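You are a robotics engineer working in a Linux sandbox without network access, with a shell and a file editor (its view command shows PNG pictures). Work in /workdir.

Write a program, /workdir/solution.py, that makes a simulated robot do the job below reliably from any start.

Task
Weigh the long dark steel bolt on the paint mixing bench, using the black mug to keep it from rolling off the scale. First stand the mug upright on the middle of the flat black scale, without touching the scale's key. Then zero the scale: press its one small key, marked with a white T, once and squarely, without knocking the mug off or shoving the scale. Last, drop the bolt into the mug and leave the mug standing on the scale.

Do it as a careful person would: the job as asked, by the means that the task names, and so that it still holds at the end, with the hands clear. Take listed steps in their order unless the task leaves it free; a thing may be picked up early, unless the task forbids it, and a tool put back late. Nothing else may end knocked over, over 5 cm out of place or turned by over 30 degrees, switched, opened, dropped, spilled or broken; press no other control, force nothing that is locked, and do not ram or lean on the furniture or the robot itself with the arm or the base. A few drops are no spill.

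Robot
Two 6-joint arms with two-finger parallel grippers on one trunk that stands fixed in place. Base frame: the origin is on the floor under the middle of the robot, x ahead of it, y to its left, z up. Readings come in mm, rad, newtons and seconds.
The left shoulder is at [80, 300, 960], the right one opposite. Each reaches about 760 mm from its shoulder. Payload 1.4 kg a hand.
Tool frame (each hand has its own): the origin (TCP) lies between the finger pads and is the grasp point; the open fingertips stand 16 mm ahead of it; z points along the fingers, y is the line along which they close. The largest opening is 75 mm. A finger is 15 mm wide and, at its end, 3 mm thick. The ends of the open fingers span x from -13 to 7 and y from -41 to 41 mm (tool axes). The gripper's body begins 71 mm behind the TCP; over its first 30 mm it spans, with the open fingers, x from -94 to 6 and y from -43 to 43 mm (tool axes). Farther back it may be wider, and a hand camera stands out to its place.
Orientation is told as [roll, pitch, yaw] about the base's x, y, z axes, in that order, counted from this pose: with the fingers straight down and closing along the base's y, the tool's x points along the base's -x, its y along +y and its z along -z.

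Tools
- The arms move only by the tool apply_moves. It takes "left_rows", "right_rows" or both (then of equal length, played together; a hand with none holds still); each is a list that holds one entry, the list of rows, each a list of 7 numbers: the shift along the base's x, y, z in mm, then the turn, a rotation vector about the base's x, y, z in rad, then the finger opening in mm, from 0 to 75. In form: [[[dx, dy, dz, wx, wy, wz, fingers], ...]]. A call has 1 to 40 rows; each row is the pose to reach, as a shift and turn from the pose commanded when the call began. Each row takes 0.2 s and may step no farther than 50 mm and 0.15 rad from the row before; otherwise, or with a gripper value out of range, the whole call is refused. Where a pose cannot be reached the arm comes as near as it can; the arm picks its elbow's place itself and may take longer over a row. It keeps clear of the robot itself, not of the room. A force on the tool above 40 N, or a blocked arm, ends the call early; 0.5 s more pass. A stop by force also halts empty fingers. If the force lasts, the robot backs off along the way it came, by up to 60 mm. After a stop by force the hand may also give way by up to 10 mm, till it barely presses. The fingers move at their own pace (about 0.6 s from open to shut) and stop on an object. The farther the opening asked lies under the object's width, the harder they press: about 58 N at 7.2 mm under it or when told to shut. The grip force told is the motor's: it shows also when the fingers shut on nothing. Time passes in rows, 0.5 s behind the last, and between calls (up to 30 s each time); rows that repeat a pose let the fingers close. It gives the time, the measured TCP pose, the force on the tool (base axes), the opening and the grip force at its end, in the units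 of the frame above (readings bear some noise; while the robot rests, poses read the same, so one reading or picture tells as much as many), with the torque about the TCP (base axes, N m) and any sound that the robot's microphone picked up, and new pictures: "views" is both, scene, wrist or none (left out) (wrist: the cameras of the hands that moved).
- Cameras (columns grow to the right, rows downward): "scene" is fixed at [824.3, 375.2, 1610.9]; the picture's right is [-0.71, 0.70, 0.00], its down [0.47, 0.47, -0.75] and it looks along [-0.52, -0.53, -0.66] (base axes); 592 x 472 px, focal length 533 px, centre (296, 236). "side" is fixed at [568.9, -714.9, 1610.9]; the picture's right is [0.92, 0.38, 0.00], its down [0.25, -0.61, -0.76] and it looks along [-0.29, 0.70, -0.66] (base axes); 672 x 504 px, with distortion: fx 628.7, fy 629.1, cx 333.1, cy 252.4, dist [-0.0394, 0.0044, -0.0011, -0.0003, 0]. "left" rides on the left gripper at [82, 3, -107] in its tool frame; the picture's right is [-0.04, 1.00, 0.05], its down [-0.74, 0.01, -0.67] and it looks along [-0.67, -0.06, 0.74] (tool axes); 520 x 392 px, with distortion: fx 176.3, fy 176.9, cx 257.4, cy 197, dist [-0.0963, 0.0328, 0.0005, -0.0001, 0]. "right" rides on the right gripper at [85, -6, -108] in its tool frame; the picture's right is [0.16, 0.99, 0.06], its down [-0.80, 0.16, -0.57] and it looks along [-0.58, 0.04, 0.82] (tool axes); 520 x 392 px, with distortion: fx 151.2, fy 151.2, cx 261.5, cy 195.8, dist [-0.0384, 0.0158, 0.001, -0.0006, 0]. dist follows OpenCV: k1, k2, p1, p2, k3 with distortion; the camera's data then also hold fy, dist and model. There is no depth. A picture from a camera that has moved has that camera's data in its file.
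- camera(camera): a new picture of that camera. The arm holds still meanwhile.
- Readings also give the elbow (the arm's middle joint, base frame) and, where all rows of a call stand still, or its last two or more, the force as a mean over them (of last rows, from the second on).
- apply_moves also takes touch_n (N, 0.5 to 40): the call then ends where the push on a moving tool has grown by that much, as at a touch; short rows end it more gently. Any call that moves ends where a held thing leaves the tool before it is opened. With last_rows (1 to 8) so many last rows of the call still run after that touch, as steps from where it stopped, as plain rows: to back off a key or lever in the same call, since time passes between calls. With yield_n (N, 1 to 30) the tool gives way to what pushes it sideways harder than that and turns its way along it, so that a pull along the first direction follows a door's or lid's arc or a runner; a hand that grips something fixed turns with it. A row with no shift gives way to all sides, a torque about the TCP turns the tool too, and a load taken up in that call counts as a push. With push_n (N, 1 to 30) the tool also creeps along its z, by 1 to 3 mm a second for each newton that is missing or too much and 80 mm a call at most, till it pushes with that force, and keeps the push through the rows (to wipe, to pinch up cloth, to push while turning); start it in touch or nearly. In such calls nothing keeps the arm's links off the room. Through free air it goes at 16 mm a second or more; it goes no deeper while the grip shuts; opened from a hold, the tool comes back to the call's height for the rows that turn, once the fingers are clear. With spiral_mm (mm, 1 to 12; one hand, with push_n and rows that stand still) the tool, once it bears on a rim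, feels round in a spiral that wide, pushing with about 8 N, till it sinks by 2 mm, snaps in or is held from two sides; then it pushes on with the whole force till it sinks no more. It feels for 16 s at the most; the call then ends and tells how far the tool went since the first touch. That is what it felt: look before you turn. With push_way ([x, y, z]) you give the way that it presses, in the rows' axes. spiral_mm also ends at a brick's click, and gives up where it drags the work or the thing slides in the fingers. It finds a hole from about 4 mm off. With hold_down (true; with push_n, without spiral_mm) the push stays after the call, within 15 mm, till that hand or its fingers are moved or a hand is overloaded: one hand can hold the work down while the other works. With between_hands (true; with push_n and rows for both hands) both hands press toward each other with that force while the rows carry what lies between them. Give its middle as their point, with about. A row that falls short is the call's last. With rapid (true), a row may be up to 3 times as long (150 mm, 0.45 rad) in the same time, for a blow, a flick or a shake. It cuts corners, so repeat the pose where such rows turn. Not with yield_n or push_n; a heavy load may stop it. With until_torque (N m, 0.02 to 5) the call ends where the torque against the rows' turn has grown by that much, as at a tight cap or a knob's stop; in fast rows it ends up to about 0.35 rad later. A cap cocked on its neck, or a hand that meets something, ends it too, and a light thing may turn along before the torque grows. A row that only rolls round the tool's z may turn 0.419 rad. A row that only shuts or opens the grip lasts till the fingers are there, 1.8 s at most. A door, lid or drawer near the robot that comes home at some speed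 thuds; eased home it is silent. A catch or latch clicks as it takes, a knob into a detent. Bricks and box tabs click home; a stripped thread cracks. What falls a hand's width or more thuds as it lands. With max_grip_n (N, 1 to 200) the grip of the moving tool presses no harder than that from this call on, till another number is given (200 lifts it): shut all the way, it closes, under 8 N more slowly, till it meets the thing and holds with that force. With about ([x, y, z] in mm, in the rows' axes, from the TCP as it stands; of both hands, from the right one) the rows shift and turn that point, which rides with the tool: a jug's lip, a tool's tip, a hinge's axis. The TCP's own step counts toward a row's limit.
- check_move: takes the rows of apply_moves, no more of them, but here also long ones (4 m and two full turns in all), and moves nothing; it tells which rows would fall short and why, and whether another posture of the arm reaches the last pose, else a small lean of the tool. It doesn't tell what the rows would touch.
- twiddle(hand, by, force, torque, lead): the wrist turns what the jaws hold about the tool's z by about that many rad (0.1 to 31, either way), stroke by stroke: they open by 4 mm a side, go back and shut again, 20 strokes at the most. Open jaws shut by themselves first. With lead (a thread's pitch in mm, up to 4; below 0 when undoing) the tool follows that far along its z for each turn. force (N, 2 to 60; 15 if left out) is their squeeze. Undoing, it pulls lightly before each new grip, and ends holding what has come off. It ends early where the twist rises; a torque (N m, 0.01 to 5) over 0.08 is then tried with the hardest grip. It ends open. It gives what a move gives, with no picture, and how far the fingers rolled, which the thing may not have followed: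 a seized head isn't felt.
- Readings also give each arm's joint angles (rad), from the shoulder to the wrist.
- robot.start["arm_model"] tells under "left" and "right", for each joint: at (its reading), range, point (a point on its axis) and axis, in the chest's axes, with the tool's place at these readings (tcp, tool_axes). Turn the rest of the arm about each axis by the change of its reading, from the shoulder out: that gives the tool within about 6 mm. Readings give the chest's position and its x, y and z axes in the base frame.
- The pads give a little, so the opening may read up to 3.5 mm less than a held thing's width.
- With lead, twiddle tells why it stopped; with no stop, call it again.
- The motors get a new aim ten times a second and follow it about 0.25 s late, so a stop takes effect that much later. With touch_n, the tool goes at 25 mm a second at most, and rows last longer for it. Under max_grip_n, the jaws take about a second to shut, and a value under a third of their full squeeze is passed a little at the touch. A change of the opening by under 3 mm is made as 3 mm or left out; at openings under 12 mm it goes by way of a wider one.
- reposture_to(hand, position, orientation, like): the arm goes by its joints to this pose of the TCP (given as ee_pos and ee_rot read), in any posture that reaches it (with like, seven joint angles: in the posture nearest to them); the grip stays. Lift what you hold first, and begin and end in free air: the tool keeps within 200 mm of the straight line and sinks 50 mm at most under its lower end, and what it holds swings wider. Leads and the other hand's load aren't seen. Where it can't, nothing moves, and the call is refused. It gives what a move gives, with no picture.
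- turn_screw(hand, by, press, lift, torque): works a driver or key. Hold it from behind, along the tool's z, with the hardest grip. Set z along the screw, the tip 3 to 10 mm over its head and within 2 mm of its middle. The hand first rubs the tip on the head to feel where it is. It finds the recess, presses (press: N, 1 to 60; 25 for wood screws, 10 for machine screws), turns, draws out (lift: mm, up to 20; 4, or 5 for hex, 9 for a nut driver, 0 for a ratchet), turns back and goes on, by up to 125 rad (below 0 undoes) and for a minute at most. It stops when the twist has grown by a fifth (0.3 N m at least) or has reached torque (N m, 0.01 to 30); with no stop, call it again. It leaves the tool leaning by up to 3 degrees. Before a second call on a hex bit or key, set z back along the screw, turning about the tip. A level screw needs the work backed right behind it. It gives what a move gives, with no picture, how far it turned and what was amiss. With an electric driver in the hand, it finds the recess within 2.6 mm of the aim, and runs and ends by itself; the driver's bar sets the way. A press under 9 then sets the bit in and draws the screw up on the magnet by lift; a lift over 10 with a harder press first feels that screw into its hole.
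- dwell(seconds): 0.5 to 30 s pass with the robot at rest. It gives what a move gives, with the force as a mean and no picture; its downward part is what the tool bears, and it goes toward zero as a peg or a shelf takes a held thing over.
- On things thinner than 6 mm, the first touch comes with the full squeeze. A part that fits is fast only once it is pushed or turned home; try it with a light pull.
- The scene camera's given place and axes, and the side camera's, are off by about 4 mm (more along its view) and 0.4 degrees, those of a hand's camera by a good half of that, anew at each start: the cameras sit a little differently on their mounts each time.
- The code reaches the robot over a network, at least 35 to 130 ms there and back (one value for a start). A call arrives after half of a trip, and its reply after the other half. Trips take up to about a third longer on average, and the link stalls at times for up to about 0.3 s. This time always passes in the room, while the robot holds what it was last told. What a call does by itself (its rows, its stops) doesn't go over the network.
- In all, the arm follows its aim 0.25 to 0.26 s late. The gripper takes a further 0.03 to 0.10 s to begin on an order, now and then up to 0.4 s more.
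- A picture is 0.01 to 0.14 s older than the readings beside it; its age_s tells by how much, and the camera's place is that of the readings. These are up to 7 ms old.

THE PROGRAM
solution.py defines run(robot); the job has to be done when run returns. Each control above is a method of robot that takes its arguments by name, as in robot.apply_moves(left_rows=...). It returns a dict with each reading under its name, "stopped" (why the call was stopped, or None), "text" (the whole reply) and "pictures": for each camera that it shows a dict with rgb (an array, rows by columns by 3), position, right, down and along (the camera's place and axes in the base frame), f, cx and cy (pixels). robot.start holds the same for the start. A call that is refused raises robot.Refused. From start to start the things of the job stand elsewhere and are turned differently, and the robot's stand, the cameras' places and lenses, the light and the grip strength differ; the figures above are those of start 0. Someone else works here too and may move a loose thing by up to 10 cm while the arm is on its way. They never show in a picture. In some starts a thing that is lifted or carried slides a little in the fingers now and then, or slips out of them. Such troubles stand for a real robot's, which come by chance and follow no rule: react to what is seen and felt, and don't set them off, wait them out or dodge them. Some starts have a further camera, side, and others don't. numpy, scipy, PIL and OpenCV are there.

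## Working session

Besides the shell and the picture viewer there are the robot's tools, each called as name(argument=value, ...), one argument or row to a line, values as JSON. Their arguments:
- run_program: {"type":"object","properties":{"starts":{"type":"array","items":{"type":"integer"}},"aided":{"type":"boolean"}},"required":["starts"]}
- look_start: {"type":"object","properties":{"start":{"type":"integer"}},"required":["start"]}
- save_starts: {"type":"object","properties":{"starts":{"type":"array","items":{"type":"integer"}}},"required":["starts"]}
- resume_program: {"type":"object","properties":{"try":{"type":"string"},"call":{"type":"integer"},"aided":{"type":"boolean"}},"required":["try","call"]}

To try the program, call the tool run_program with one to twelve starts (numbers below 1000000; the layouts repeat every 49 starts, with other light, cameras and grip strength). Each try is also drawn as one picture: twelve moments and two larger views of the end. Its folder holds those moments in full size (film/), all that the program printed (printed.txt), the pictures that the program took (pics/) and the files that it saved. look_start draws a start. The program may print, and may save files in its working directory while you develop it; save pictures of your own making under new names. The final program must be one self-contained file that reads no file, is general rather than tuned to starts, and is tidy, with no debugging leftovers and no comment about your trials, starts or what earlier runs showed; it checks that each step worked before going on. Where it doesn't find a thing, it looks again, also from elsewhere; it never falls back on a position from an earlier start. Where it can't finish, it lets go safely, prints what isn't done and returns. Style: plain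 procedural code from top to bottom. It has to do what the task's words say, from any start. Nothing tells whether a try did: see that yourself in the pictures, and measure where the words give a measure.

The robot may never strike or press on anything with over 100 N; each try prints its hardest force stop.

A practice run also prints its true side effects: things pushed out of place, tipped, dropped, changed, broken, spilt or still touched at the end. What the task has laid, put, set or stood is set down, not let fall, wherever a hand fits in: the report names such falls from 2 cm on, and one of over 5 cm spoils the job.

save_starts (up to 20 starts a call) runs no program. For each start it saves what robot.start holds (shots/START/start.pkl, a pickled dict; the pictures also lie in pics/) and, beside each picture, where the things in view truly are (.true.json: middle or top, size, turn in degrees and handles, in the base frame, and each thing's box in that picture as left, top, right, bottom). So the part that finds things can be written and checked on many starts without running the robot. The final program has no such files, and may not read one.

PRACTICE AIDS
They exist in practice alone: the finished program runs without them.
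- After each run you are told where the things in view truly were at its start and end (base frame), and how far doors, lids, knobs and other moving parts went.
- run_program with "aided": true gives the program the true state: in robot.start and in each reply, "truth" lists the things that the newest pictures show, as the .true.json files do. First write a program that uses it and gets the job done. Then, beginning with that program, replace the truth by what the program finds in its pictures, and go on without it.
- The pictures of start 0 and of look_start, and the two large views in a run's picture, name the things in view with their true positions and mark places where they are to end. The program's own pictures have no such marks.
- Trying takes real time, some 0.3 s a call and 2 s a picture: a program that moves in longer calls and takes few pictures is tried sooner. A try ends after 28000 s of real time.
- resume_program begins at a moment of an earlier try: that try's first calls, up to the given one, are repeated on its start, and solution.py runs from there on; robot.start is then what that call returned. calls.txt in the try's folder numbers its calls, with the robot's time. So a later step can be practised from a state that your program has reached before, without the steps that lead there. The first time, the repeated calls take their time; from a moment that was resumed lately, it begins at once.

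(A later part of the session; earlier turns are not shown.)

```bash
cd /workdir && ls && wc -l src/* && cat dev/build.sh && cat src/10_head.py src/20_body.py
```

```text
dev
pics
runs
shots
solution.py
src
start0
view
  100 src/10_head.py
   69 src/20_body.py
  195 src/30_vision.py
  187 src/35_search.py
  153 src/40_motion.py
  119 src/45_plan.py
  304 src/50_task.py
 1127 total
#!/bin/bash
# build.sh [debug]
cd /workdir; cat src/[0-9]*.py > dev/core.py
if [ -n "$1" ]; then cat dev/core.py dev/$1.py > solution.py; fi
"""Weigh a bolt: stand the mug on the scale, press the tare key, put the bolt into the mug.

Things are found by matching their outlines to the pictures. The fixed cameras give rough places;
each hand measures its own tilt against the level scale and then aims with its own camera.
Lengths are in mm and angles in rad. A pose is a pair (position, rotation matrix).
"""
import itertools
from types import SimpleNamespace

import cv2
import numpy as np
from scipy.ndimage import map_coordinates, maximum_filter
from scipy.optimize import least_squares
from scipy.spatial.transform import Rotation

DEG = np.pi / 180
X, Y, Z = np.eye(3)
SIDES = {"left": 1, "right": -1}

# The robot, in base or tool axes.
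FINGERS_DOWN = np.diag([-1.0, 1.0, -1.0])
ARM_BASE = np.array([60.0, 300.0, 960.0])
SHOULDER_OFFSET, UPPER_ARM, FOREARM, WRIST_LINK = 20.0, 264.0, 252.3, 74.0
WRIST = np.array([-44.0, 0.0, -166.4])
FINGERTIP = np.array([-1.0, 0.0, 16.0])
FINGER_Z, FINGER_REAR = (-56, -45, -30, 0, 16), 6.0
FINGER_FRONT, FINGER_THICKNESS = (-94, -80, -52, -22, -8), (24, 21, 16, 6.5, 3)
TRAVEL_HEIGHT = 185.0

# The part of the bench that is searched, and the height at which the search begins.
BENCH_X, BENCH_Y, BENCH_Z = (290.0, 800.0), (-560.0, 490.0), 880.0

# The scale: origin in the middle of its top, x from the display toward the far edge.
SCALE_HALF, SCALE_CORNER, SCALE_HEIGHT = (110.0, 85.0), 20.0, 18.0
DISPLAY, DISPLAY_HALF = np.array([-87.0, 0.0, 0.3]), (12.6, 31.0)
KEY = np.array([-86.0, -55.0, 3.0])
PAN = np.array([15.0, 0.0, 0.0])

# The mug: origin in the middle of its rim, z upward, x toward the handle.
MUG_RADIUS, MUG_WALL, MUG_HEIGHT, HANDLE_REACH = 39.0, 4.0, 95.0, 77.0

# The bolt: origin in its middle, z toward the head.
BOLT_HALF, SHANK_RADIUS, HEAD_RADIUS, HEAD_LENGTH = 32.5, 6.0, 10.2, 8.0
BOLT_REST_HEIGHT, BOLT_REST_SLOPE = 8.3, 5 * DEG

# Finger openings.
MUG_OPENING, BOLT_OPENING, RELEASE_OPENING = 38.0, 36.0, 23.0


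class Trouble(Exception):
    """A step could not be done."""


# ---------------------------------------------------------------- geometry

def unit(v):
    return v / (np.linalg.norm(v, axis=-1, keepdims=True) + 1e-12)


def turn(vector):
    return Rotation.from_rotvec(vector).as_matrix()


def turn_vector(rotation):
    return Rotation.from_matrix(rotation).as_rotvec()


def heading(v):
    return np.arctan2(v[..., 1], v[..., 0])


def bearing(angle):
    return np.stack([np.cos(angle), np.sin(angle), np.zeros_like(angle)], -1)


def wrapped(angle):
    return (angle + np.pi) % (2 * np.pi) - np.pi


def level_distance(a, b):
    return np.linalg.norm((a - b)[..., :2], axis=-1)


def to_world(pose, points):
    return pose[0] + points @ pose[1].T


def to_local(pose, points):
    return (points - pose[0]) @ pose[1]


def box(xs, ys, zs):
    return np.array(list(itertools.product(xs, ys, zs)), float)


def lying_bolt(yaw):
    """Rotation of a bolt that rests on the bench with its head toward yaw."""
    return turn(yaw * Z) @ turn((np.pi / 2 - BOLT_REST_SLOPE) * Y)


# ---------------------------------------------------------------- the robot's body

def arm_base(hand):
    return ARM_BASE * [1, SIDES[hand], 1]


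def read_pose(reading, hand):
    rotation = Rotation.from_euler("xyz", reading[hand + "_ee_rot"]).as_matrix() @ FINGERS_DOWN
    return np.array(reading[hand + "_ee_pos"], float), rotation


def finger_section(z):
    """Corners of a finger's cross-section at a tool z, with its inner face at y = 0."""
    front, thickness = (np.interp(z, FINGER_Z, profile) for profile in (FINGER_FRONT, FINGER_THICKNESS))
    return box((front, FINGER_REAR), (0, thickness), (z,))


def hand_parts(opening):
    """Convex pieces of the gripper in tool axes: slices of the fingers, the rail and the motor."""
    levels = np.linspace(FINGER_Z[0], FINGER_Z[-1], 19)
    parts = [(np.vstack([finger_section(a), finger_section(b)]) + opening / 2 * Y) * [1, side, 1]
             for a, b in zip(levels, levels[1:]) for side in (1, -1)]
    return parts + [box((-95, -44, 7), (-46, 0, 46), (-56, -88)), box((-75, -13), (-31, 0, 31), (-88, -120, -150))]


def camera_parts():
    return [box((10, 45, 80), (-8, 8), (-128, -110)), box((70, 110), (-22, 0, 22), (-138, -100))]


def hand_points(opening):
    return np.unique(np.vstack(hand_parts(opening) + camera_parts()), axis=0)


def arm_parts(reading, hand):
    """Convex pieces of a whole arm in the base frame."""
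    pose = read_pose(reading, hand)
    local = hand_parts(reading[hand + "_gripper_width"]) + camera_parts()
    wrist, elbow = to_world(pose, WRIST), np.array(reading[hand + "_elbow"], float)
    outward = bearing(heading(wrist - arm_base(hand)))
    across = np.cross(Z, outward)
    link = unit(pose[1][:, 2] - (pose[1][:, 2] @ across) * across)
    joints = [arm_base(hand) - 60 * Z, arm_base(hand) + SHOULDER_OFFSET * outward, elbow,
              wrist - WRIST_LINK * link, wrist, wrist + 55 * np.cross(link, across)]
    ball = 44 * unit(box((-1, 0, 1), (-1, 0, 1), (-1, 0, 1)))
    hump = elbow + 55 * np.cross(unit(joints[3] - elbow), across)
    links = list(zip(joints, joints[1:])) + [(elbow, hump, joints[3])]
    return [to_world(pose, part) for part in local] + [np.vstack([end + ball for end in ends]) for ends in links]


def reach_margin(hand, position, rotation):
    """How far tool poses lie inside the arm's reach and joint ranges, in mm (2 mm to a degree)."""
    wrist = position + rotation @ WRIST - arm_base(hand)
    outward = bearing(heading(wrist))
    across = np.cross(Z, outward)
    along = rotation[..., 2]
    sideways = (along * across).sum(-1)
    link = unit(along - sideways[..., None] * across)
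    span = wrist - WRIST_LINK * link - SHOULDER_OFFSET * outward
    length = np.linalg.norm(span, axis=-1)
    corner = np.arccos(np.clip((length ** 2 + FOREARM ** 2 - UPPER_ARM ** 2) / (2 * length * FOREARM), -1, 1))
    forearm_slope = np.arctan2(span[..., 2], (span * outward).sum(-1)) - corner
    bend = wrapped(forearm_slope - np.arctan2(link[..., 2], (link * outward).sum(-1))) / DEG
    unrolled = np.cross(across, link)
    roll = np.arccos(np.clip((unrolled * rotation[..., 0]).sum(-1), -1, 1)) / DEG
    swing = np.abs(np.arcsin(np.clip(sideways, -1, 1))) / DEG
    angles = np.minimum.reduce([101.5 - bend, bend + 73, 117 - roll, 80 - swing])
    return np.minimum.reduce([UPPER_ARM + FOREARM - length, length - 200, 2 * angles])
```

```bash
cd /workdir && cat src/30_vision.py src/35_search.py
```

```text
# ---------------------------------------------------------------- pictures

def project(view, points):
    """Pixels of points in the base frame; points behind the camera land far outside the picture."""
    local = (points - view["eye"]) @ view["axes"]
    depth = np.maximum(local[..., 2], 1.0)
    x, y = local[..., 0] / depth, local[..., 1] / depth
    k1, k2, p1, p2, k3 = view["dist"]
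    r2 = x * x + y * y
    near = r2 < 8
    r2 = np.minimum(r2, 8)
    gain = np.maximum(1 + r2 * (k1 + r2 * (k2 + r2 * k3)), 0.6)
    u = x * gain + near * (2 * p1 * x * y + p2 * (r2 + 2 * x * x))
    v = y * gain + near * (p1 * (r2 + 2 * y * y) + 2 * p2 * x * y)
    return np.stack([u, v], -1) * view["focal"] + view["centre"]


def sample(image, pixels):
    return map_coordinates(image, [pixels[..., 1], pixels[..., 0]], order=1, cval=np.nan)


def shade(view, points):
    """Logarithm of the brightness at points in the base frame, NaN where they are hidden."""
    return np.log(sample(view["grey"], project(view, points)))


def without(view, parts, border=2):
    """The view with everything blanked that convex parts cover."""
    mask = np.zeros(view["grey"].shape, np.uint8)
    for part in parts:
        ahead = part[(part - view["eye"]) @ view["axes"][:, 2] > 5]
        if len(ahead) > 2:
            pixels = np.clip(project(view, ahead), -5000, 5000)
            cv2.fillConvexPoly(mask, cv2.convexHull(np.round(pixels).astype(np.int32)), 1)
    mask = cv2.dilate(mask, np.ones((2 * border + 1,) * 2, np.uint8))
    return dict(view, grey=np.where(mask, np.nan, view["grey"]))


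def make_view(reading, camera, shift=np.zeros(3), tilt=np.eye(3)):
    """A picture with the robot blanked out; shift and tilt (in tool axes) correct the camera's place."""
    picture = reading["pictures"][camera]
    rgb = np.asarray(picture["rgb"], np.float32)
    view = {"name": camera, "rgb": rgb, "grey": cv2.GaussianBlur(rgb.mean(2), (0, 0), 0.6) + 12,
            "eye": np.array(picture["position"], float),
            "axes": np.array([picture["right"], picture["down"], picture["along"]], float).T,
            "focal": np.array([picture["f"], picture.get("fy", picture["f"])]),
            "centre": np.array([picture["cx"], picture["cy"]]) - 0.5,
            "dist": picture.get("dist", np.zeros(5))}
    for hand in SIDES:
        if hand != camera:
            view = without(view, arm_parts(reading, hand), 5)
    if camera in SIDES:
        pose = read_pose(reading, camera)
        view = without(view, [to_world(pose, part) for part in hand_parts(reading[camera + "_gripper_width"])], 3)
        fix = pose[1] @ tilt @ pose[1].T
        view.update(eye=pose[0] + fix @ (view["eye"] - pose[0]), axes=fix @ view["axes"])
    return dict(view, eye=view["eye"] + shift)


# ---------------------------------------------------------------- outlines
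# An outline is an array with one row for each sample of an edge: its point, its direction,
# a direction toward the brighter side, and its weight. It depends on where the eye is.

def edge_rows(points, tangents, brighter, weight):
    rows = np.empty((len(points), 10))
    rows[:, 0:3], rows[:, 3:6], rows[:, 6:9], rows[:, 9] = points, tangents, brighter, weight
    return rows


def rounded_rectangle(half, corner, count):
    """Points round a level rectangle, and their outward directions."""
    points, outward = [], []
    for sign, t in itertools.product((1, -1), np.linspace(-0.85, 0.85, count)):
        points += [[sign * half[0], t * (half[1] - corner / 2), 0], [t * (half[0] - corner / 2), sign * half[1], 0]]
        outward += [sign * X, sign * Y]
    for direction in bearing(np.arange(15, 360, 30) * DEG) if corner else ():
        points.append(np.sign(direction) * [half[0] - corner, half[1] - corner, 0] + corner * direction)
        outward.append(direction)
    return np.array(points), np.array(outward)


def scale_outline(eye):
    rim, outward = rounded_rectangle(SCALE_HALF, SCALE_CORNER, 14)
    facing = ((eye - rim) * outward).sum(1) > 0
    rim[:, 2] = np.where(facing, 1 - SCALE_HEIGHT, -0.5)
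    glass, away = rounded_rectangle(DISPLAY_HALF, 0, 8)
    return np.vstack([edge_rows(rim, np.cross(Z, outward), outward, np.where(facing, 0.4, 1.0)),
                      edge_rows(glass + DISPLAY, np.cross(Z, away), -away, 1.5)])


def cylinder_sides(eye, radius, heights, weight=1.0):
    spread = np.arccos(min(radius / max(np.hypot(eye[0], eye[1]), 1e-6), 1.0))
    return np.vstack([edge_rows(radius * outward + np.outer(heights, Z), Z, outward, weight)
                      for outward in bearing(heading(eye) + np.array([spread, -spread]))])


def cylinder_arc(eye, radius, height, near, brighter, count, weight=1.0):
    """The near or far arc of a circle round z; brighter is (outward, upward)."""
    spread = np.arccos(min(radius / max(np.hypot(eye[0], eye[1]), 1e-6), 1.0))
    steps = np.linspace(-0.85, 0.85, count)
    outward = bearing(heading(eye) + (spread * steps if near else np.pi + (np.pi - spread) * steps))
    return edge_rows(radius * outward + height * Z, np.cross(Z, outward),
                     brighter[0] * outward + brighter[1] * Z, weight)


def mug_outline(eye):
    rows = [cylinder_sides(eye, MUG_RADIUS, np.linspace(10 - MUG_HEIGHT, -8, 14)),
            cylinder_arc(eye, MUG_RADIUS, -2.0, True, (0, 1), 20),
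            cylinder_arc(eye, MUG_RADIUS - 1, 1.5 - MUG_HEIGHT, True, (0, -1), 12, 0.5)]
    if eye[2] > 10:
        rows.append(cylinder_arc(eye, MUG_RADIUS - 0.7, -0.5, False, (0, -1), 16, 0.6))
    return np.vstack(rows)


def bolt_outline(eye):
    neck = BOLT_HALF - HEAD_LENGTH
    hidden = np.clip(9 * (eye[2] - neck) / np.hypot(eye[0], eye[1]), 0, 25)
    return np.vstack([cylinder_sides(eye, SHANK_RADIUS, np.linspace(3 - BOLT_HALF, neck - 3 - hidden, 12)),
                      cylinder_sides(eye, HEAD_RADIUS, np.linspace(neck + 2, BOLT_HALF - 2, 3)),
                      cylinder_arc(eye, HEAD_RADIUS - 0.5, BOLT_HALF, eye[2] < BOLT_HALF, (0, 1), 8),
                      cylinder_arc(eye, SHANK_RADIUS - 0.5, -BOLT_HALF, eye[2] > -BOLT_HALF, (0, -1), 5)])


def scale_parts(scale):
    return [to_world(scale, box((-1, 1), (-1, 1), (0, -1)) * [*SCALE_HALF, SCALE_HEIGHT])]


def cylinder_points(radius, heights):
    return np.vstack([radius * bearing(np.arange(12) * 30 * DEG) + height * Z for height in heights])


def mug_parts(mug):
    return [to_world(mug, cylinder_points(MUG_RADIUS + 3, (2, -MUG_HEIGHT))),
            to_world(mug, box((MUG_RADIUS, HANDLE_REACH), (-14, 14), (-6, -84)))]


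def bolt_parts():
    return [cylinder_points(SHANK_RADIUS, np.linspace(-BOLT_HALF, BOLT_HALF, 9)),
            cylinder_points(HEAD_RADIUS, (BOLT_HALF - HEAD_LENGTH, BOLT_HALF))]


def find_edges(view, outline, pose, reach):
    """Match the outline's visible samples to the strongest fitting edge within reach pixels."""
    rows = outline(to_local(pose, view["eye"]))
    points = to_world(pose, rows[:, :3])
    pixels = project(view, points)
    tangents = project(view, points + 0.3 * rows[:, 3:6] @ pose[1].T) - pixels
    brighter = project(view, points + 0.3 * rows[:, 6:9] @ pose[1].T) - pixels
    normals = unit(tangents[:, ::-1] * [-1, 1])
    normals *= np.sign((normals * brighter).sum(1, keepdims=True))
    offsets = np.arange(-reach - 0.75, reach + 0.8, 0.25)
    profile = sample(view["grey"], pixels[:, None] + offsets[:, None] * normals[:, None])
    rise = profile[:, 6:] - profile[:, :-6]
    seen = np.isfinite(rise[:, rise.shape[1] // 2])
    rise = np.nan_to_num(rise) * (1 - 0.3 * (offsets[3:-3] / max(reach, 4)) ** 2)
    best = rise.argmax(1)
    level = profile[np.arange(len(best)), best + 3]
    found = (rise.max(1) > 2.5 + 0.03 * level) & (best > 0) & (best < rise.shape[1] - 1)
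    matches = {"points": rows[:, :3], "weight": rows[:, 9], "normals": normals, "found": found,
               "targets": pixels + offsets[best + 3, None] * normals, "miss": offsets[best + 3]}
    return {key: value[seen] for key, value in matches.items()}, rows[:, 9].sum()


def support(view, outline, pose):
    """Share of the visible outline that lies on fitting edges, and the share that is visible."""
    tolerance = max(1.2, 1.2 * view["focal"][0] / np.linalg.norm(pose[0] - view["eye"]))
    edges, total = find_edges(view, outline, pose, tolerance + 2)
    visible = edges["weight"].sum()
    good = edges["weight"][edges["found"] & (np.abs(edges["miss"]) <= tolerance)].sum()
    return good / max(visible, 0.4 * total), visible / total


def fit_outline(view, outline, start, spread, reaches=(5, 3, 2), prior=None, axes=np.eye(3)):
    """Refine a pose. spread tells how far it may lie from prior, along and about the given axes."""
    prior = prior or start
    spread = np.array(spread, float)

    def posed(state):
        change = state * spread
        return prior[0] + axes @ change[:3], turn(axes @ change[3:]) @ prior[1]

    def misfit(state, edges, softness):
        pixels = project(view, to_world(posed(state), edges["points"]))
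        miss = ((pixels - edges["targets"]) * edges["normals"]).sum(1) / softness
        return np.r_[np.sign(miss) * np.sqrt(np.log1p(miss ** 2)) * edges["weight"] * edges["found"], state]

    state = np.r_[(start[0] - prior[0]) @ axes, turn_vector(start[1] @ prior[1].T) @ axes] / spread
    for reach in reaches:
        edges, _ = find_edges(view, outline, posed(state), reach)
        if edges["found"].sum() < 8:
            break
        state = least_squares(misfit, state + 1e-3, args=(edges, max(0.7, reach / 3)), method="lm", max_nfev=120).x
    return posed(state)


# ---------------------------------------------------------------- searching the bench

def bench_grid(height, step, near=None, radius=0.0):
    xs, ys = (BENCH_X, BENCH_Y) if near is None else [(c - radius, c + radius) for c in near[:2]]
    x, y = np.meshgrid(np.arange(*xs, step), np.arange(*ys, step), indexing="ij")
    return np.stack([x, y, np.full_like(x, height)], -1)


def correlate(image, kernel):
    return cv2.filter2D(image.astype(np.float32), -1, kernel.astype(np.float32), borderType=cv2.BORDER_CONSTANT)


def peaks(score, count, apart):
    places = np.argwhere((score == maximum_filter(score, apart)) & (score > 1e-3))
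    return sorted(map(tuple, places), key=lambda place: -score[place])[:count]


def mean_seen(values):
    """Mean over the last axis in which hidden samples count as zero, unless they are few."""
    return np.nansum(values, -1) / np.maximum(np.isfinite(values).sum(-1), 0.5 * values.shape[-1])


def is_colourless(view, points):
    pixels = project(view, points)
    colour = np.nansum([sample(view["rgb"][..., k], pixels) + 12 for k in range(3)], 1) + 1e-6
    colour /= np.median(view["rgb"][::8, ::8], (0, 1)) + 12
    return colour.max() < 1.35 * colour.min()


def best_of(fits, least):
    """The pose with the best rating among (rating, pose) pairs, or None if none rates high enough."""
    rating, pose = max(fits, key=lambda fit: fit[0], default=(0, None))
    return pose if rating >= least else None


def rate_scale(view, pose):
    """A scale has to fit its outline and to show a bright display."""
    glass, away = rounded_rectangle(DISPLAY_HALF, 0, 4)
    contrast = (shade(view, to_world(pose, DISPLAY + glass - 3 * away))
                - shade(view, to_world(pose, DISPLAY + glass + 5 * away)))
    return support(view, scale_outline, pose)[0] * (mean_seen(np.clip(contrast, -0.2, 0.2)) > 0.13)


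def search_scale(view, bench):
    step = 4.0
    grid = bench_grid(bench + SCALE_HEIGHT, step)
    slope = np.nan_to_num(np.gradient(cv2.GaussianBlur(shade(view, grid), (0, 0), 0.7)))
    slope /= np.linalg.norm(slope, axis=0) + 0.05
    rotations, rows, scores = turn(np.outer(np.arange(-180, 180, 4) * DEG, Z)), scale_outline(Z), []
    for rotation in rotations:
        cells = np.round(rows[:, :3] @ rotation.T / step).astype(int)[:, :2]
        half = np.abs(cells).max()
        kernel = np.zeros((2 * half + 1, 2 * half + 1, 3))
        np.add.at(kernel, tuple((cells + half).T), rows[:, 6:9] @ rotation.T * rows[:, 9:])
        scores.append(correlate(slope[0], kernel[..., 0]) + correlate(slope[1], kernel[..., 1]))
    best = np.argmax(scores, 0)
    if view["name"] in SIDES:
        spread, reaches = (30, 30, 20, 0.1, 0.1, 0.2), (14, 10, 8, 6, 4, 3, 2)
    else:
        spread, reaches = (20, 20, 0.1, 1e-3, 1e-3, 0.2), (5, 3, 2)
    poses = [fit_outline(view, scale_outline, (grid[place], rotations[best[place]]), spread, reaches)
             for place in peaks(np.max(scores, 0), 3, 13)]
    return best_of([(rate_scale(view, pose), pose) for pose in poses], 0.66)


def rate_mug(view, pose):
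    """A mug has to fit its outline and to show a bright rim on a black body."""
    toward = heading(to_local(pose, view["eye"]))
    front = bearing(toward + np.linspace(-0.9, 0.9, 11))
    rim = shade(view, to_world(pose, (MUG_RADIUS - MUG_WALL / 2) * front))
    body = to_world(pose, MUG_RADIUS * front - 22 * Z)
    plausible = is_colourless(view, body) and mean_seen(np.clip(rim - shade(view, body), -0.6, 0.6)) > 0.42
    return support(view, mug_outline, pose)[0] * plausible


def search_mug(view, foot, near=None, radius=0.0):
    """The pose of an upright mug whose foot is at about that height."""
    step = 2.0
    grid = bench_grid(foot + MUG_HEIGHT, step, near, radius + 2 * MUG_RADIUS)
    level = shade(view, grid)
    ridge = cv2.morphologyEx(np.nan_to_num(level, nan=10.0), cv2.MORPH_TOPHAT, np.ones((9, 9), np.uint8))
    ridge = np.where(np.isfinite(level), np.minimum(ridge, 0.35), 0)
    off_rim = np.abs(np.hypot(*np.mgrid[-26:27, -26:27]) * step - (MUG_RADIUS - MUG_WALL / 2))
    ring, beside = off_rim < 2.5, (off_rim > 7) & (off_rim < 12)
    score = correlate(ridge, ring / ring.sum() - 0.7 * beside / beside.sum())
    if view["name"] in SIDES:
        spread, reaches = (20, 20, 6, 0.015, 0.015, 1e-4), (10, 6, 4, 2)
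    else:
        spread, reaches = (20, 20, 0.1, 1e-3, 1e-3, 1e-4), (4, 3, 2)
    poses = [fit_outline(view, mug_outline, (grid[place], np.eye(3)), spread, reaches)
             for place in peaks(score, 8, 9)]
    return best_of([(rate_mug(view, pose), pose) for pose in poses], 0.55)


def handle_evidence(view, pose):
    """For directions round the mug, 5 degrees apart: how much the picture shows a handle there."""
    outward = bearing(np.arange(72) * 5 * DEG)[:, None]
    arc = np.linspace(-65, 65, 9)[:, None] * DEG
    eye = to_local(pose, view["eye"])

    def shades(swell, shift=0.0):
        points = (outward * (MUG_RADIUS + (33 + swell) * np.cos(arc)) + shift * np.cross(Z, outward)
                  + Z * ((30 + swell) * np.sin(arc) - 44))
        ray = unit(points - eye)
        along = eye + ray[..., None, :] * (np.linalg.norm(eye) + np.arange(-120, 200, 6))[:, None]
        on_body = (np.hypot(along[..., 0], along[..., 1]) < MUG_RADIUS + 1) & (np.abs(along[..., 2] + 47) < 49)
        return np.where(on_body.any(-1), np.nan, shade(view, to_world(pose, points)))

    handle = shades(0)
    contrast = np.fmax(np.fmin(shades(11), shades(-11)), np.fmin(shades(0, 14), shades(0, -14))) - handle
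    return np.nansum(np.clip(contrast, 0, 0.3) - 0.1, 1)


def steel_view(view, grid):
    """The picture as a map of the bench, dark where something small stands out from what it lies on."""
    step = grid[1, 0, 0] - grid[0, 0, 0]
    pixels = project(view, grid)
    seen = np.isfinite(sample(view["grey"], pixels))
    rgb = cv2.remap(view["rgb"], pixels.astype(np.float32), None, cv2.INTER_LINEAR, borderMode=cv2.BORDER_REPLICATE)
    ground = cv2.medianBlur(np.round(rgb).astype(np.uint8), 2 * int(32 / step) + 1)
    change = np.log((rgb + 12) / (ground + 12.0)).astype(np.float32)
    darker = -change.mean(2)
    bluer = cv2.GaussianBlur(change[..., 2] - change[..., 0], (0, 0), 1.3 / step)
    steel = np.abs(darker) / 0.45 + np.minimum(bluer / 0.1, 1.0)
    strongest = cv2.dilate(cv2.GaussianBlur(steel * seen, (0, 0), 3 / step), np.ones((15, 15), np.uint8))
    steel = np.clip(2 * steel / np.maximum(strongest, 1.0) - 0.5, 0, 1)
    steel = cv2.GaussianBlur(cv2.morphologyEx(steel, cv2.MORPH_CLOSE, np.ones((3, 3), np.uint8)), (0, 0), 0.7)
    slope = np.linalg.norm(np.gradient(cv2.GaussianBlur(np.log(rgb.mean(2) + 12), (0, 0), 2 / step), step), axis=0)
    _, labels, stats, _ = cv2.connectedComponentsWithStats(((slope < 0.02) & seen).astype(np.uint8), connectivity=4)
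    return {"name": view["name"], "grey": np.where(seen, 100 - 80 * steel, np.nan), "darker": darker, "slope": slope,
            "plain": labels * (stats[labels, cv2.CC_STAT_AREA] * step ** 2 > 8000),
            "eye": view["eye"], "axes": np.array([Y, X, -Z]).T,
            "focal": np.full(2, (view["eye"][2] - grid[0, 0, 2]) / step),
            "centre": (view["eye"] - grid[0, 0])[[1, 0]] / step, "dist": np.zeros(5)}


def rate_bolt(view, pose):
    """How well the bolt's silhouette matches the map; it has to be dark and crisp, on one plain surface."""
    mask = np.zeros(view["grey"].shape, np.uint8)
    for part in bolt_parts():
        pixels = np.clip(project(view, to_world(pose, part)), -2000, 2000)
        cv2.fillConvexPoly(mask, cv2.convexHull(np.round(16 * pixels).astype(np.int32)), 1, cv2.LINE_8, 4)
    away, seen = cv2.distanceTransform(1 - mask, cv2.DIST_L2, 3), np.isfinite(view["grey"])
    close, around = seen & (away < 8), seen & (away > 7) & (away < 14)
    if (mask * seen).sum() < max(0.75 * mask.sum(), 200) or around.sum() < 300 or np.ptp(view["grey"][close]) < 40:
        return 0.0
    plain = np.bincount(view["plain"][around], minlength=2)[1:].max() / around.sum()
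    darker = np.percentile(view["darker"][mask > 0], 65)
    crisp = np.percentile(view["slope"][seen & (away < 2)], 70)
    return -np.corrcoef(mask[close], view["grey"][close])[0, 1] * min(plain / 0.7, darker / 0.15, crisp / 0.03, 1.0)


def search_bolt(view, ground, near=None, radius=0.0):
    """The pose of a bolt that lies at about that height."""
    step = 1.5
    grid = bench_grid(ground + BOLT_REST_HEIGHT, step, near, radius + 3 * BOLT_HALF)
    view = steel_view(view, grid)
    steel = np.nan_to_num((100 - view["grey"]) / 80, nan=0.3)
    clutter = np.maximum(steel, 0.6 * (view["plain"] == 0))
    yaws, scores = np.arange(0, 180, 10) * DEG, []
    for yaw in yaws:
        along, across = np.abs(np.tensordot(turn(-yaw * Z)[:2, :2], np.mgrid[-40:41, -40:41] * step, 1))
        bar = (along < BOLT_HALF + 3) & (across < SHANK_RADIUS + 1)
        sides = (along < BOLT_HALF) & (across > 17) & (across < 28)
        ends = (along > BOLT_HALF + 12) & (along < BOLT_HALF + 25) & (across < 10)
        scores.append(correlate(steel, bar / bar.sum())
                      - 0.7 * correlate(clutter, sides / sides.sum() + ends / ends.sum()))
    best = np.argmax(scores, 0)
    poses = [fit_outline(view, bolt_outline, (grid[place], lying_bolt(yaws[best[place]] + flip)),
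                         (10, 10, 0.1, 1e-3, 1e-3, 0.3), (6, 4, 2))
             for place in peaks(np.max(scores, 0), 4, 17) for flip in (0, np.pi)]
    return best_of([(rate_bolt(view, pose), pose) for pose in poses], 0.72)


def red_obstacles(views):
    """Columns (x, y, radius, top) where every picture that shows the place shows something tall and red."""
    grid = bench_grid(BENCH_Z, 10.0, np.array([550.0, 100.0]), 520).reshape(-1, 3)
    votes = []
    for view in views:
        colour = cv2.blur(view["rgb"] + 12, (5, 5)) / (np.median(view["rgb"][::8, ::8], (0, 1)) + 12)
        red = cv2.morphologyEx((colour[..., 0] > 1.2 * colour[..., 1]).astype(np.uint8), cv2.MORPH_CLOSE, np.ones((7, 7)))
        red = cv2.dilate(cv2.morphologyEx(red, cv2.MORPH_OPEN, np.ones((7, 7))), np.ones((9, 9)))
        votes += [sample(red + 0 * view["grey"], project(view, grid + height * Z)) for height in (15, 45, 75)]
    taken = (np.nansum(votes, 0) >= 2) & (np.nansum(1 - np.array(votes), 0) < 0.5)
    return np.c_[grid[taken, :2], np.tile([8.0, BENCH_Z + 118], (taken.sum(), 1))]
```

```bash
cd /workdir && cat src/40_motion.py src/45_plan.py
```

```text
# ---------------------------------------------------------------- moving and looking
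# Poses are kept in a frame in which all cameras and both hands agree on the scale's place.

def hand_rotation(yaw, pitch, lean=0.0):
    """Fingers down, pitched forward, leaned about the forward direction, and turned to face yaw."""
    angles = np.stack(np.broadcast_arrays(yaw, lean, -np.asarray(pitch)), -1)
    return Rotation.from_euler("ZXY", angles).as_matrix() @ FINGERS_DOWN


def tool_pose(job, hand):
    position, rotation = read_pose(job.reading, hand)
    return position + job.shift[hand], rotation @ job.tilt[hand]


def margin(job, hand, position, rotation):
    return reach_margin(hand, position - job.shift[hand], rotation @ job.tilt[hand].T)


def azimuth(hand, position):
    return heading(position - arm_base(hand))


def width(job, hand):
    return job.reading[hand + "_gripper_width"]


def send(job, hand, shifts, turns=np.zeros(3), **options):
    """Play rows of shifts and turns; tells why the call stopped early, or None."""
    rows = np.empty((len(shifts), 7))
    rows[:, :3], rows[:, 3:6], rows[:, 6] = shifts, turns, job.opening[hand]
    job.reading = job.robot.apply_moves(**{hand + "_rows": [rows.tolist()]}, **options)
    return job.reading["stopped"]


def set_fingers(job, hand, opening, **options):
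    job.opening[hand] = opening
    send(job, hand, np.zeros((3, 3)), **options)


def move_by(job, hand, shift, speed=60.0, **options):
    count = int(np.clip(np.ceil(np.linalg.norm(shift) / (0.2 * speed)), 1, 40))
    return send(job, hand, np.outer(np.arange(1, count + 1) / count, shift), **options)


def move_to(job, hand, pose, speed=150.0, keep_level=False, **options):
    """Swing round the arm's base to a pose, pitching forward on the way where the reach asks for it."""
    start, base = tool_pose(job, hand), arm_base(hand)
    sweep = wrapped(azimuth(hand, pose[0]) - azimuth(hand, start[0]))
    back = turn(-sweep * Z)
    travel, twist = back @ (pose[0] - base) - (start[0] - base), turn_vector(back @ pose[1] @ start[1].T)
    effort = max(np.linalg.norm(pose[0] - start[0]), 350 * (np.linalg.norm(twist) + abs(sweep)))
    count = int(np.ceil(1.5 * effort / (0.2 * speed))) + 1
    share = (1 - np.cos(np.linspace(0, np.pi, count + 1)))[:, None] / 2
    swing = turn(share * sweep * Z)
    positions = base + np.einsum("nij,nj->ni", swing, start[0] - base + share * travel)
    rotations = swing @ turn(share * twist) @ start[1]
    if not keep_level:
        axes = np.cross(bearing(azimuth(hand, positions)), Z) * np.sin(np.pi * share)
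        paths = [turn(extra * DEG * axes) @ rotations for extra in range(0, min(3 * count, 40), 3)]
        rotations = max(paths, key=lambda path: min(np.floor(margin(job, hand, positions, path).min()), 6))
    if count > 40:
        half = count // 2
        return (move_to(job, hand, (positions[half], rotations[half]), speed, keep_level, **options)
                or move_to(job, hand, pose, speed, keep_level, **options))
    return send(job, hand, positions[1:] - start[0], turn_vector(rotations[1:] @ start[1].T), **options)


def arrive(job, hand, pose, tolerance=12.0, speed=150.0):
    """Move through free air and make up for the arm's lag."""
    for _ in range(3):
        stopped = move_to(job, hand, pose, speed)
        miss = np.linalg.norm(tool_pose(job, hand)[0] - pose[0])
        if stopped or miss < tolerance:
            break
    return miss < tolerance + 12


def lower(job, hand, goal, beyond=0.0, step=2.5):
    """Sink in small steps to the goal, or at most beyond it; tells "there", "touch" or "click".

    The joints' friction hides light touches from the force reading, so a touch is taken to be
    where the soft arm stops following its command.
    """
    heights = [tool_pose(job, hand)[0][2]]
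    for _ in range(60):
        gap = goal - tool_pose(job, hand)[0]
        if gap[2] > beyond - 1.5:
            return "there"
        started = heights[0] - heights[-1] > 2.0
        if len(heights) > (3 if started else 6) and heights[-4] - heights[-1] < 0.6 * step:
            return "touch"
        moving = len(heights) < 2 or heights[-2] - heights[-1] > 0.5 * step
        sideways = np.clip(0.5 * gap[:2], -2, 2) * moving
        send(job, hand, np.array([[*sideways, -(np.clip(-gap[2] / 3, step, 8) if moving else step)]]))
        if "click" in str(job.reading.get("heard")):
            return "click"
        heights.append(tool_pose(job, hand)[0][2])
    return "touch"


def lift(job, hand, height, speed=60.0):
    """Rise by a height, making up for the way that the soft arm has been pressed or loaded."""
    goal = tool_pose(job, hand)[0][2] + height
    for _ in range(3):
        gap = goal - tool_pose(job, hand)[0][2]
        if gap < 4 or move_by(job, hand, gap * Z, speed):
            break


def easy_pose(job, hand, position, pitch=15 * DEG):
    """The pose at a position that faces away from the arm's base and is pitched no more than needed."""
    rotations = hand_rotation(azimuth(hand, position), np.arange(pitch, 80 * DEG, 2 * DEG))
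    return position, rotations[np.argmax(np.minimum(margin(job, hand, position, rotations), 15))]


def travel(job, hand, pose):
    """Go to a pose by way of the free air above everything on the bench."""
    position, rotation = tool_pose(job, hand)
    height = BENCH_Z + TRAVEL_HEIGHT
    if position[2] < height - 20:
        move_to(job, hand, raised(job, hand, (position, rotation), height))
    if pose[0][2] < height - 20:
        move_to(job, hand, raised(job, hand, pose, height))
    return arrive(job, hand, pose)


def raised(job, hand, pose, height):
    """The pose straight above another, pitched away from the arm's base as far as the reach asks."""
    position = np.r_[pose[0][:2], height]
    rotations = turn(np.outer(np.arange(0, 60, 2) * DEG, np.cross(bearing(azimuth(hand, position)), Z))) @ pose[1]
    return position, rotations[np.argmax(np.minimum(margin(job, hand, position, rotations), 12))]


def park(job, hand, outward=10 * DEG):
    position = arm_base(hand) + 260 * bearing(np.float64(SIDES[hand] * outward))
    travel(job, hand, easy_pose(job, hand, np.r_[position[:2], BENCH_Z + TRAVEL_HEIGHT]))


def look(job, camera):
    reply = job.robot.camera(camera=camera)
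    job.reading = {**job.reading, **reply}
    return make_view(job.reading, camera, job.shift[camera], job.tilt.get(camera))


def lookout(job, hand, target, back=130.0):
    """Bring the hand's camera over a place on the bench and take a picture."""
    outward = bearing(azimuth(hand, target))
    radius = np.clip(level_distance(target, arm_base(hand)) - back, 240, 480)
    position = np.r_[(arm_base(hand) + radius * outward)[:2], BENCH_Z + TRAVEL_HEIGHT]
    travel(job, hand, easy_pose(job, hand, position))
    return look(job, hand)


# ---------------------------------------------------------------- choosing poses

def reach_cost(job, hand, positions, rotations, headroom):
    """Grows where a pose, or the one headroom above it, nears the end of the arm's reach."""
    room = np.minimum(*(margin(job, hand, positions + up * Z, rotations) for up in (0, headroom)))
    return 0.3 * np.maximum(25 - room, 0) + 20 * np.maximum(8 - room, 0)


def clash_cost(positions, rotations, opening, obstacles):
    """Grows where the hand, at a pose or on its way down to it, nears columns (x, y, radius, top)."""
    points = positions[:, None] + np.einsum("nij,pj->npi", rotations, hand_points(opening))
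    gap = np.full(points.shape[:2], np.inf)
    for x, y, radius, top in obstacles:
        gap = np.minimum(gap, np.maximum(np.hypot(points[..., 0] - x, points[..., 1] - y) - radius, points[..., 2] - top))
    return 0.15 * np.maximum(25 - gap.min(1), 0) ** 2


def mug_columns(mug):
    return np.array([[*mug[0][:2], MUG_RADIUS, mug[0][2]],
                     [*to_world(mug, (HANDLE_REACH - 18) * X)[:2], 18, mug[0][2] - 5]])


def rim_grasp(rim, yaw, pitch, side):
    """The tool pose that holds the wall on the left (1) or right (-1) of a mug, the fingers' width centred on it."""
    depth = np.interp(pitch, [35 * DEG, 65 * DEG], [32, 22])
    sin, cos = np.sin(pitch), np.cos(pitch)
    tip_width = FINGER_REAR - FINGER_FRONT[-1]
    taper = np.arctan2(FINGER_FRONT[-1] - FINGER_FRONT[-3], FINGER_Z[-1] - FINGER_Z[-3])
    tip = FINGERTIP[2] * sin - FINGER_REAR * cos
    rear = tip - depth * np.tan(pitch)
    front = tip + tip_width * cos + (depth - tip_width * sin) * np.tan(taper - pitch)
    to_rim = [(rear + front) / 2, -side * (MUG_RADIUS - MUG_WALL), depth - FINGER_REAR * sin - FINGERTIP[2] * cos]
    return rim - turn(np.multiply.outer(yaw, Z)) @ to_rim, hand_rotation(yaw, pitch)


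def plan_mug(job, hand, mug, goal):
    """One pitch and side that serve at both ends of the carry, with a yaw for each end."""
    offsets = np.arange(-45, 46, 5) * DEG
    plans = []
    for pitch, side in itertools.product(np.arange(26, 72, 2) * DEG, (1, -1)):
        take, put = (azimuth(hand, rim) + offsets for rim in (mug[0], goal))
        from_handle = np.abs(wrapped(take + side * 100 * DEG - heading(mug[1][:, 0]))) / DEG
        take_cost = (reach_cost(job, hand, *rim_grasp(mug[0], take, pitch, side), 50) + 15 * offsets ** 2
                     + 0.02 * np.maximum(100 - from_handle, 0) ** 2)
        put_cost = reach_cost(job, hand, *rim_grasp(goal, put, pitch, side), 35) + 15 * offsets ** 2
        plans.append(SimpleNamespace(cost=pitch / DEG - side + take_cost.min() + put_cost.min(), pitch=pitch, side=side,
                                     take_yaw=take[take_cost.argmin()], put_yaw=put[put_cost.argmin()]))
    return min(plans, key=lambda plan: plan.cost)


def plan_press(job, hand, key, mug):
    """The most upright rotation that reaches the key and keeps clear of the mug."""
    offset, pitch, lean = (box(range(-90, 91, 10), range(0, 50, 3), range(-12, 13, 6)) * DEG).T
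    rotations = hand_rotation(azimuth(hand, key) + offset, pitch, lean)
    positions = key - rotations @ FINGERTIP
    cost = (reach_cost(job, hand, positions, rotations, 45) + clash_cost(positions, rotations, 0, mug_columns(mug))
            + (pitch + 1.5 * np.abs(lean)) / DEG + 4 * offset ** 2)
    return rotations[cost.argmin()]


def bolt_grasp(bolt, flip, pitch, lean, along):
    """The tool pose whose fingertips stand on the ground on both sides of a point along the bolt."""
    yaw = heading(bolt[1][:, 2]) + flip
    rotation, down = hand_rotation(yaw, pitch, lean), hand_rotation(yaw, 0 * pitch, lean)[..., 2]
    position = bolt[0] + np.multiply.outer(along, bolt[1][:, 2]) - rotation @ FINGERTIP
    corners = box((FINGER_FRONT[-1], FINGER_REAR), (-8, 8), (FINGERTIP[2],))
    above = position[..., 2] + (rotation[..., 2, :] @ corners.T).min(-1) - (bolt[0][2] - BOLT_REST_HEIGHT)
    return position - (above / down[..., 2])[..., None] * down, rotation


def bolt_depths(held, pitches):
    """For each pitch: how far the held bolt's middle can go below the rim, and how far forward of the mug's axis."""
    points = np.vstack([hand_points(RELEASE_OPENING), to_world(held, np.vstack(bolt_parts()))]) - held[0]
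    forward = np.arange(-8, 9, 2.0)
    points = np.einsum("nij,pj->npi", hand_rotation(0.0, pitches), points)[:, None] + forward[:, None, None] * X
    radius = np.hypot(points[..., 0], points[..., 1])
    over_rim = (radius > MUG_RADIUS - MUG_WALL - 6) & (radius < HANDLE_REACH + 10)
    depth = np.where(over_rim, points[..., 2] - 4, points[..., 2] + MUG_HEIGHT - 20).min(-1)
    return depth.max(1), forward[(depth - 0.05 * np.abs(forward)).argmax(1)]


def plan_release(job, hand, mug, held):
    """The pose that holds the bolt deepest in the mug with the fingers clear of its wall, and its cost."""
    pitches, offsets = np.arange(20, 71, 5) * DEG, np.arange(-30, 31, 10) * DEG
    depth, forward = (np.repeat(value, len(offsets)) for value in bolt_depths(held, pitches))
    pitch, offset, _ = box(pitches, offsets, (0,)).T
    yaw = azimuth(hand, mug[0]) + offset
    rotations = hand_rotation(yaw, pitch)
    positions = mug[0] + forward[:, None] * bearing(yaw) - np.outer(depth, Z) - rotations @ held[0]
    cost = reach_cost(job, hand, positions, rotations, 55) - depth + 10 * offset ** 2 + 0.1 * pitch / DEG
    return (positions[cost.argmin()], rotations[cost.argmin()]), cost.min()


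def plan_bolt(job, hand, bolt, mug, obstacles):
    """The grasp (flip, pitch, lean, along) that is within reach, is clear, and lets the bolt deep into the mug."""
    leans = np.arange(-35, 36, 5) * DEG
    obstacles = obstacles[level_distance(obstacles[:, :3], bolt[0]) < 220]
    plans = []
    for flip, pitch in itertools.product((0, np.pi), np.arange(-15, 41, 5) * DEG):
        holds = []
        for along in range(-16, 14, 4):
            tool = bolt_grasp(bolt, flip, pitch, 0.0, along)
            held = to_local(tool, bolt[0]), tool[1].T @ bolt[1]
            head = to_world(held, bolt_parts()[1] * [0.8, 0.8, 1])
            free = np.maximum(np.interp(head[:, 2], FINGER_Z, FINGER_FRONT) - head[:, 0], head[:, 0] - FINGER_REAR)
            if free.min() > 5:
                holds.append((plan_release(job, hand, mug, held)[1], along))
        if holds:
            release_cost, along = min(holds)
            positions, rotations = bolt_grasp(bolt, flip, pitch + 0 * leans, leans, along + 0 * leans)
            body = np.vstack(camera_parts() + hand_parts(BOLT_OPENING)[:2])
            body_height = positions[:, 2] + (rotations[:, 2] @ body.T).min(1) - (bolt[0][2] - BOLT_REST_HEIGHT)
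            cost = (release_cost + reach_cost(job, hand, positions, rotations, 40) + 0.05 * (leans / DEG) ** 2
                    + clash_cost(positions, rotations, BOLT_OPENING, obstacles)
                    + 0.1 * np.maximum(28 - body_height, 0) ** 2)
            plans.append((cost.min(), (flip, pitch, leans[cost.argmin()], along)))
    return min(plans)
```

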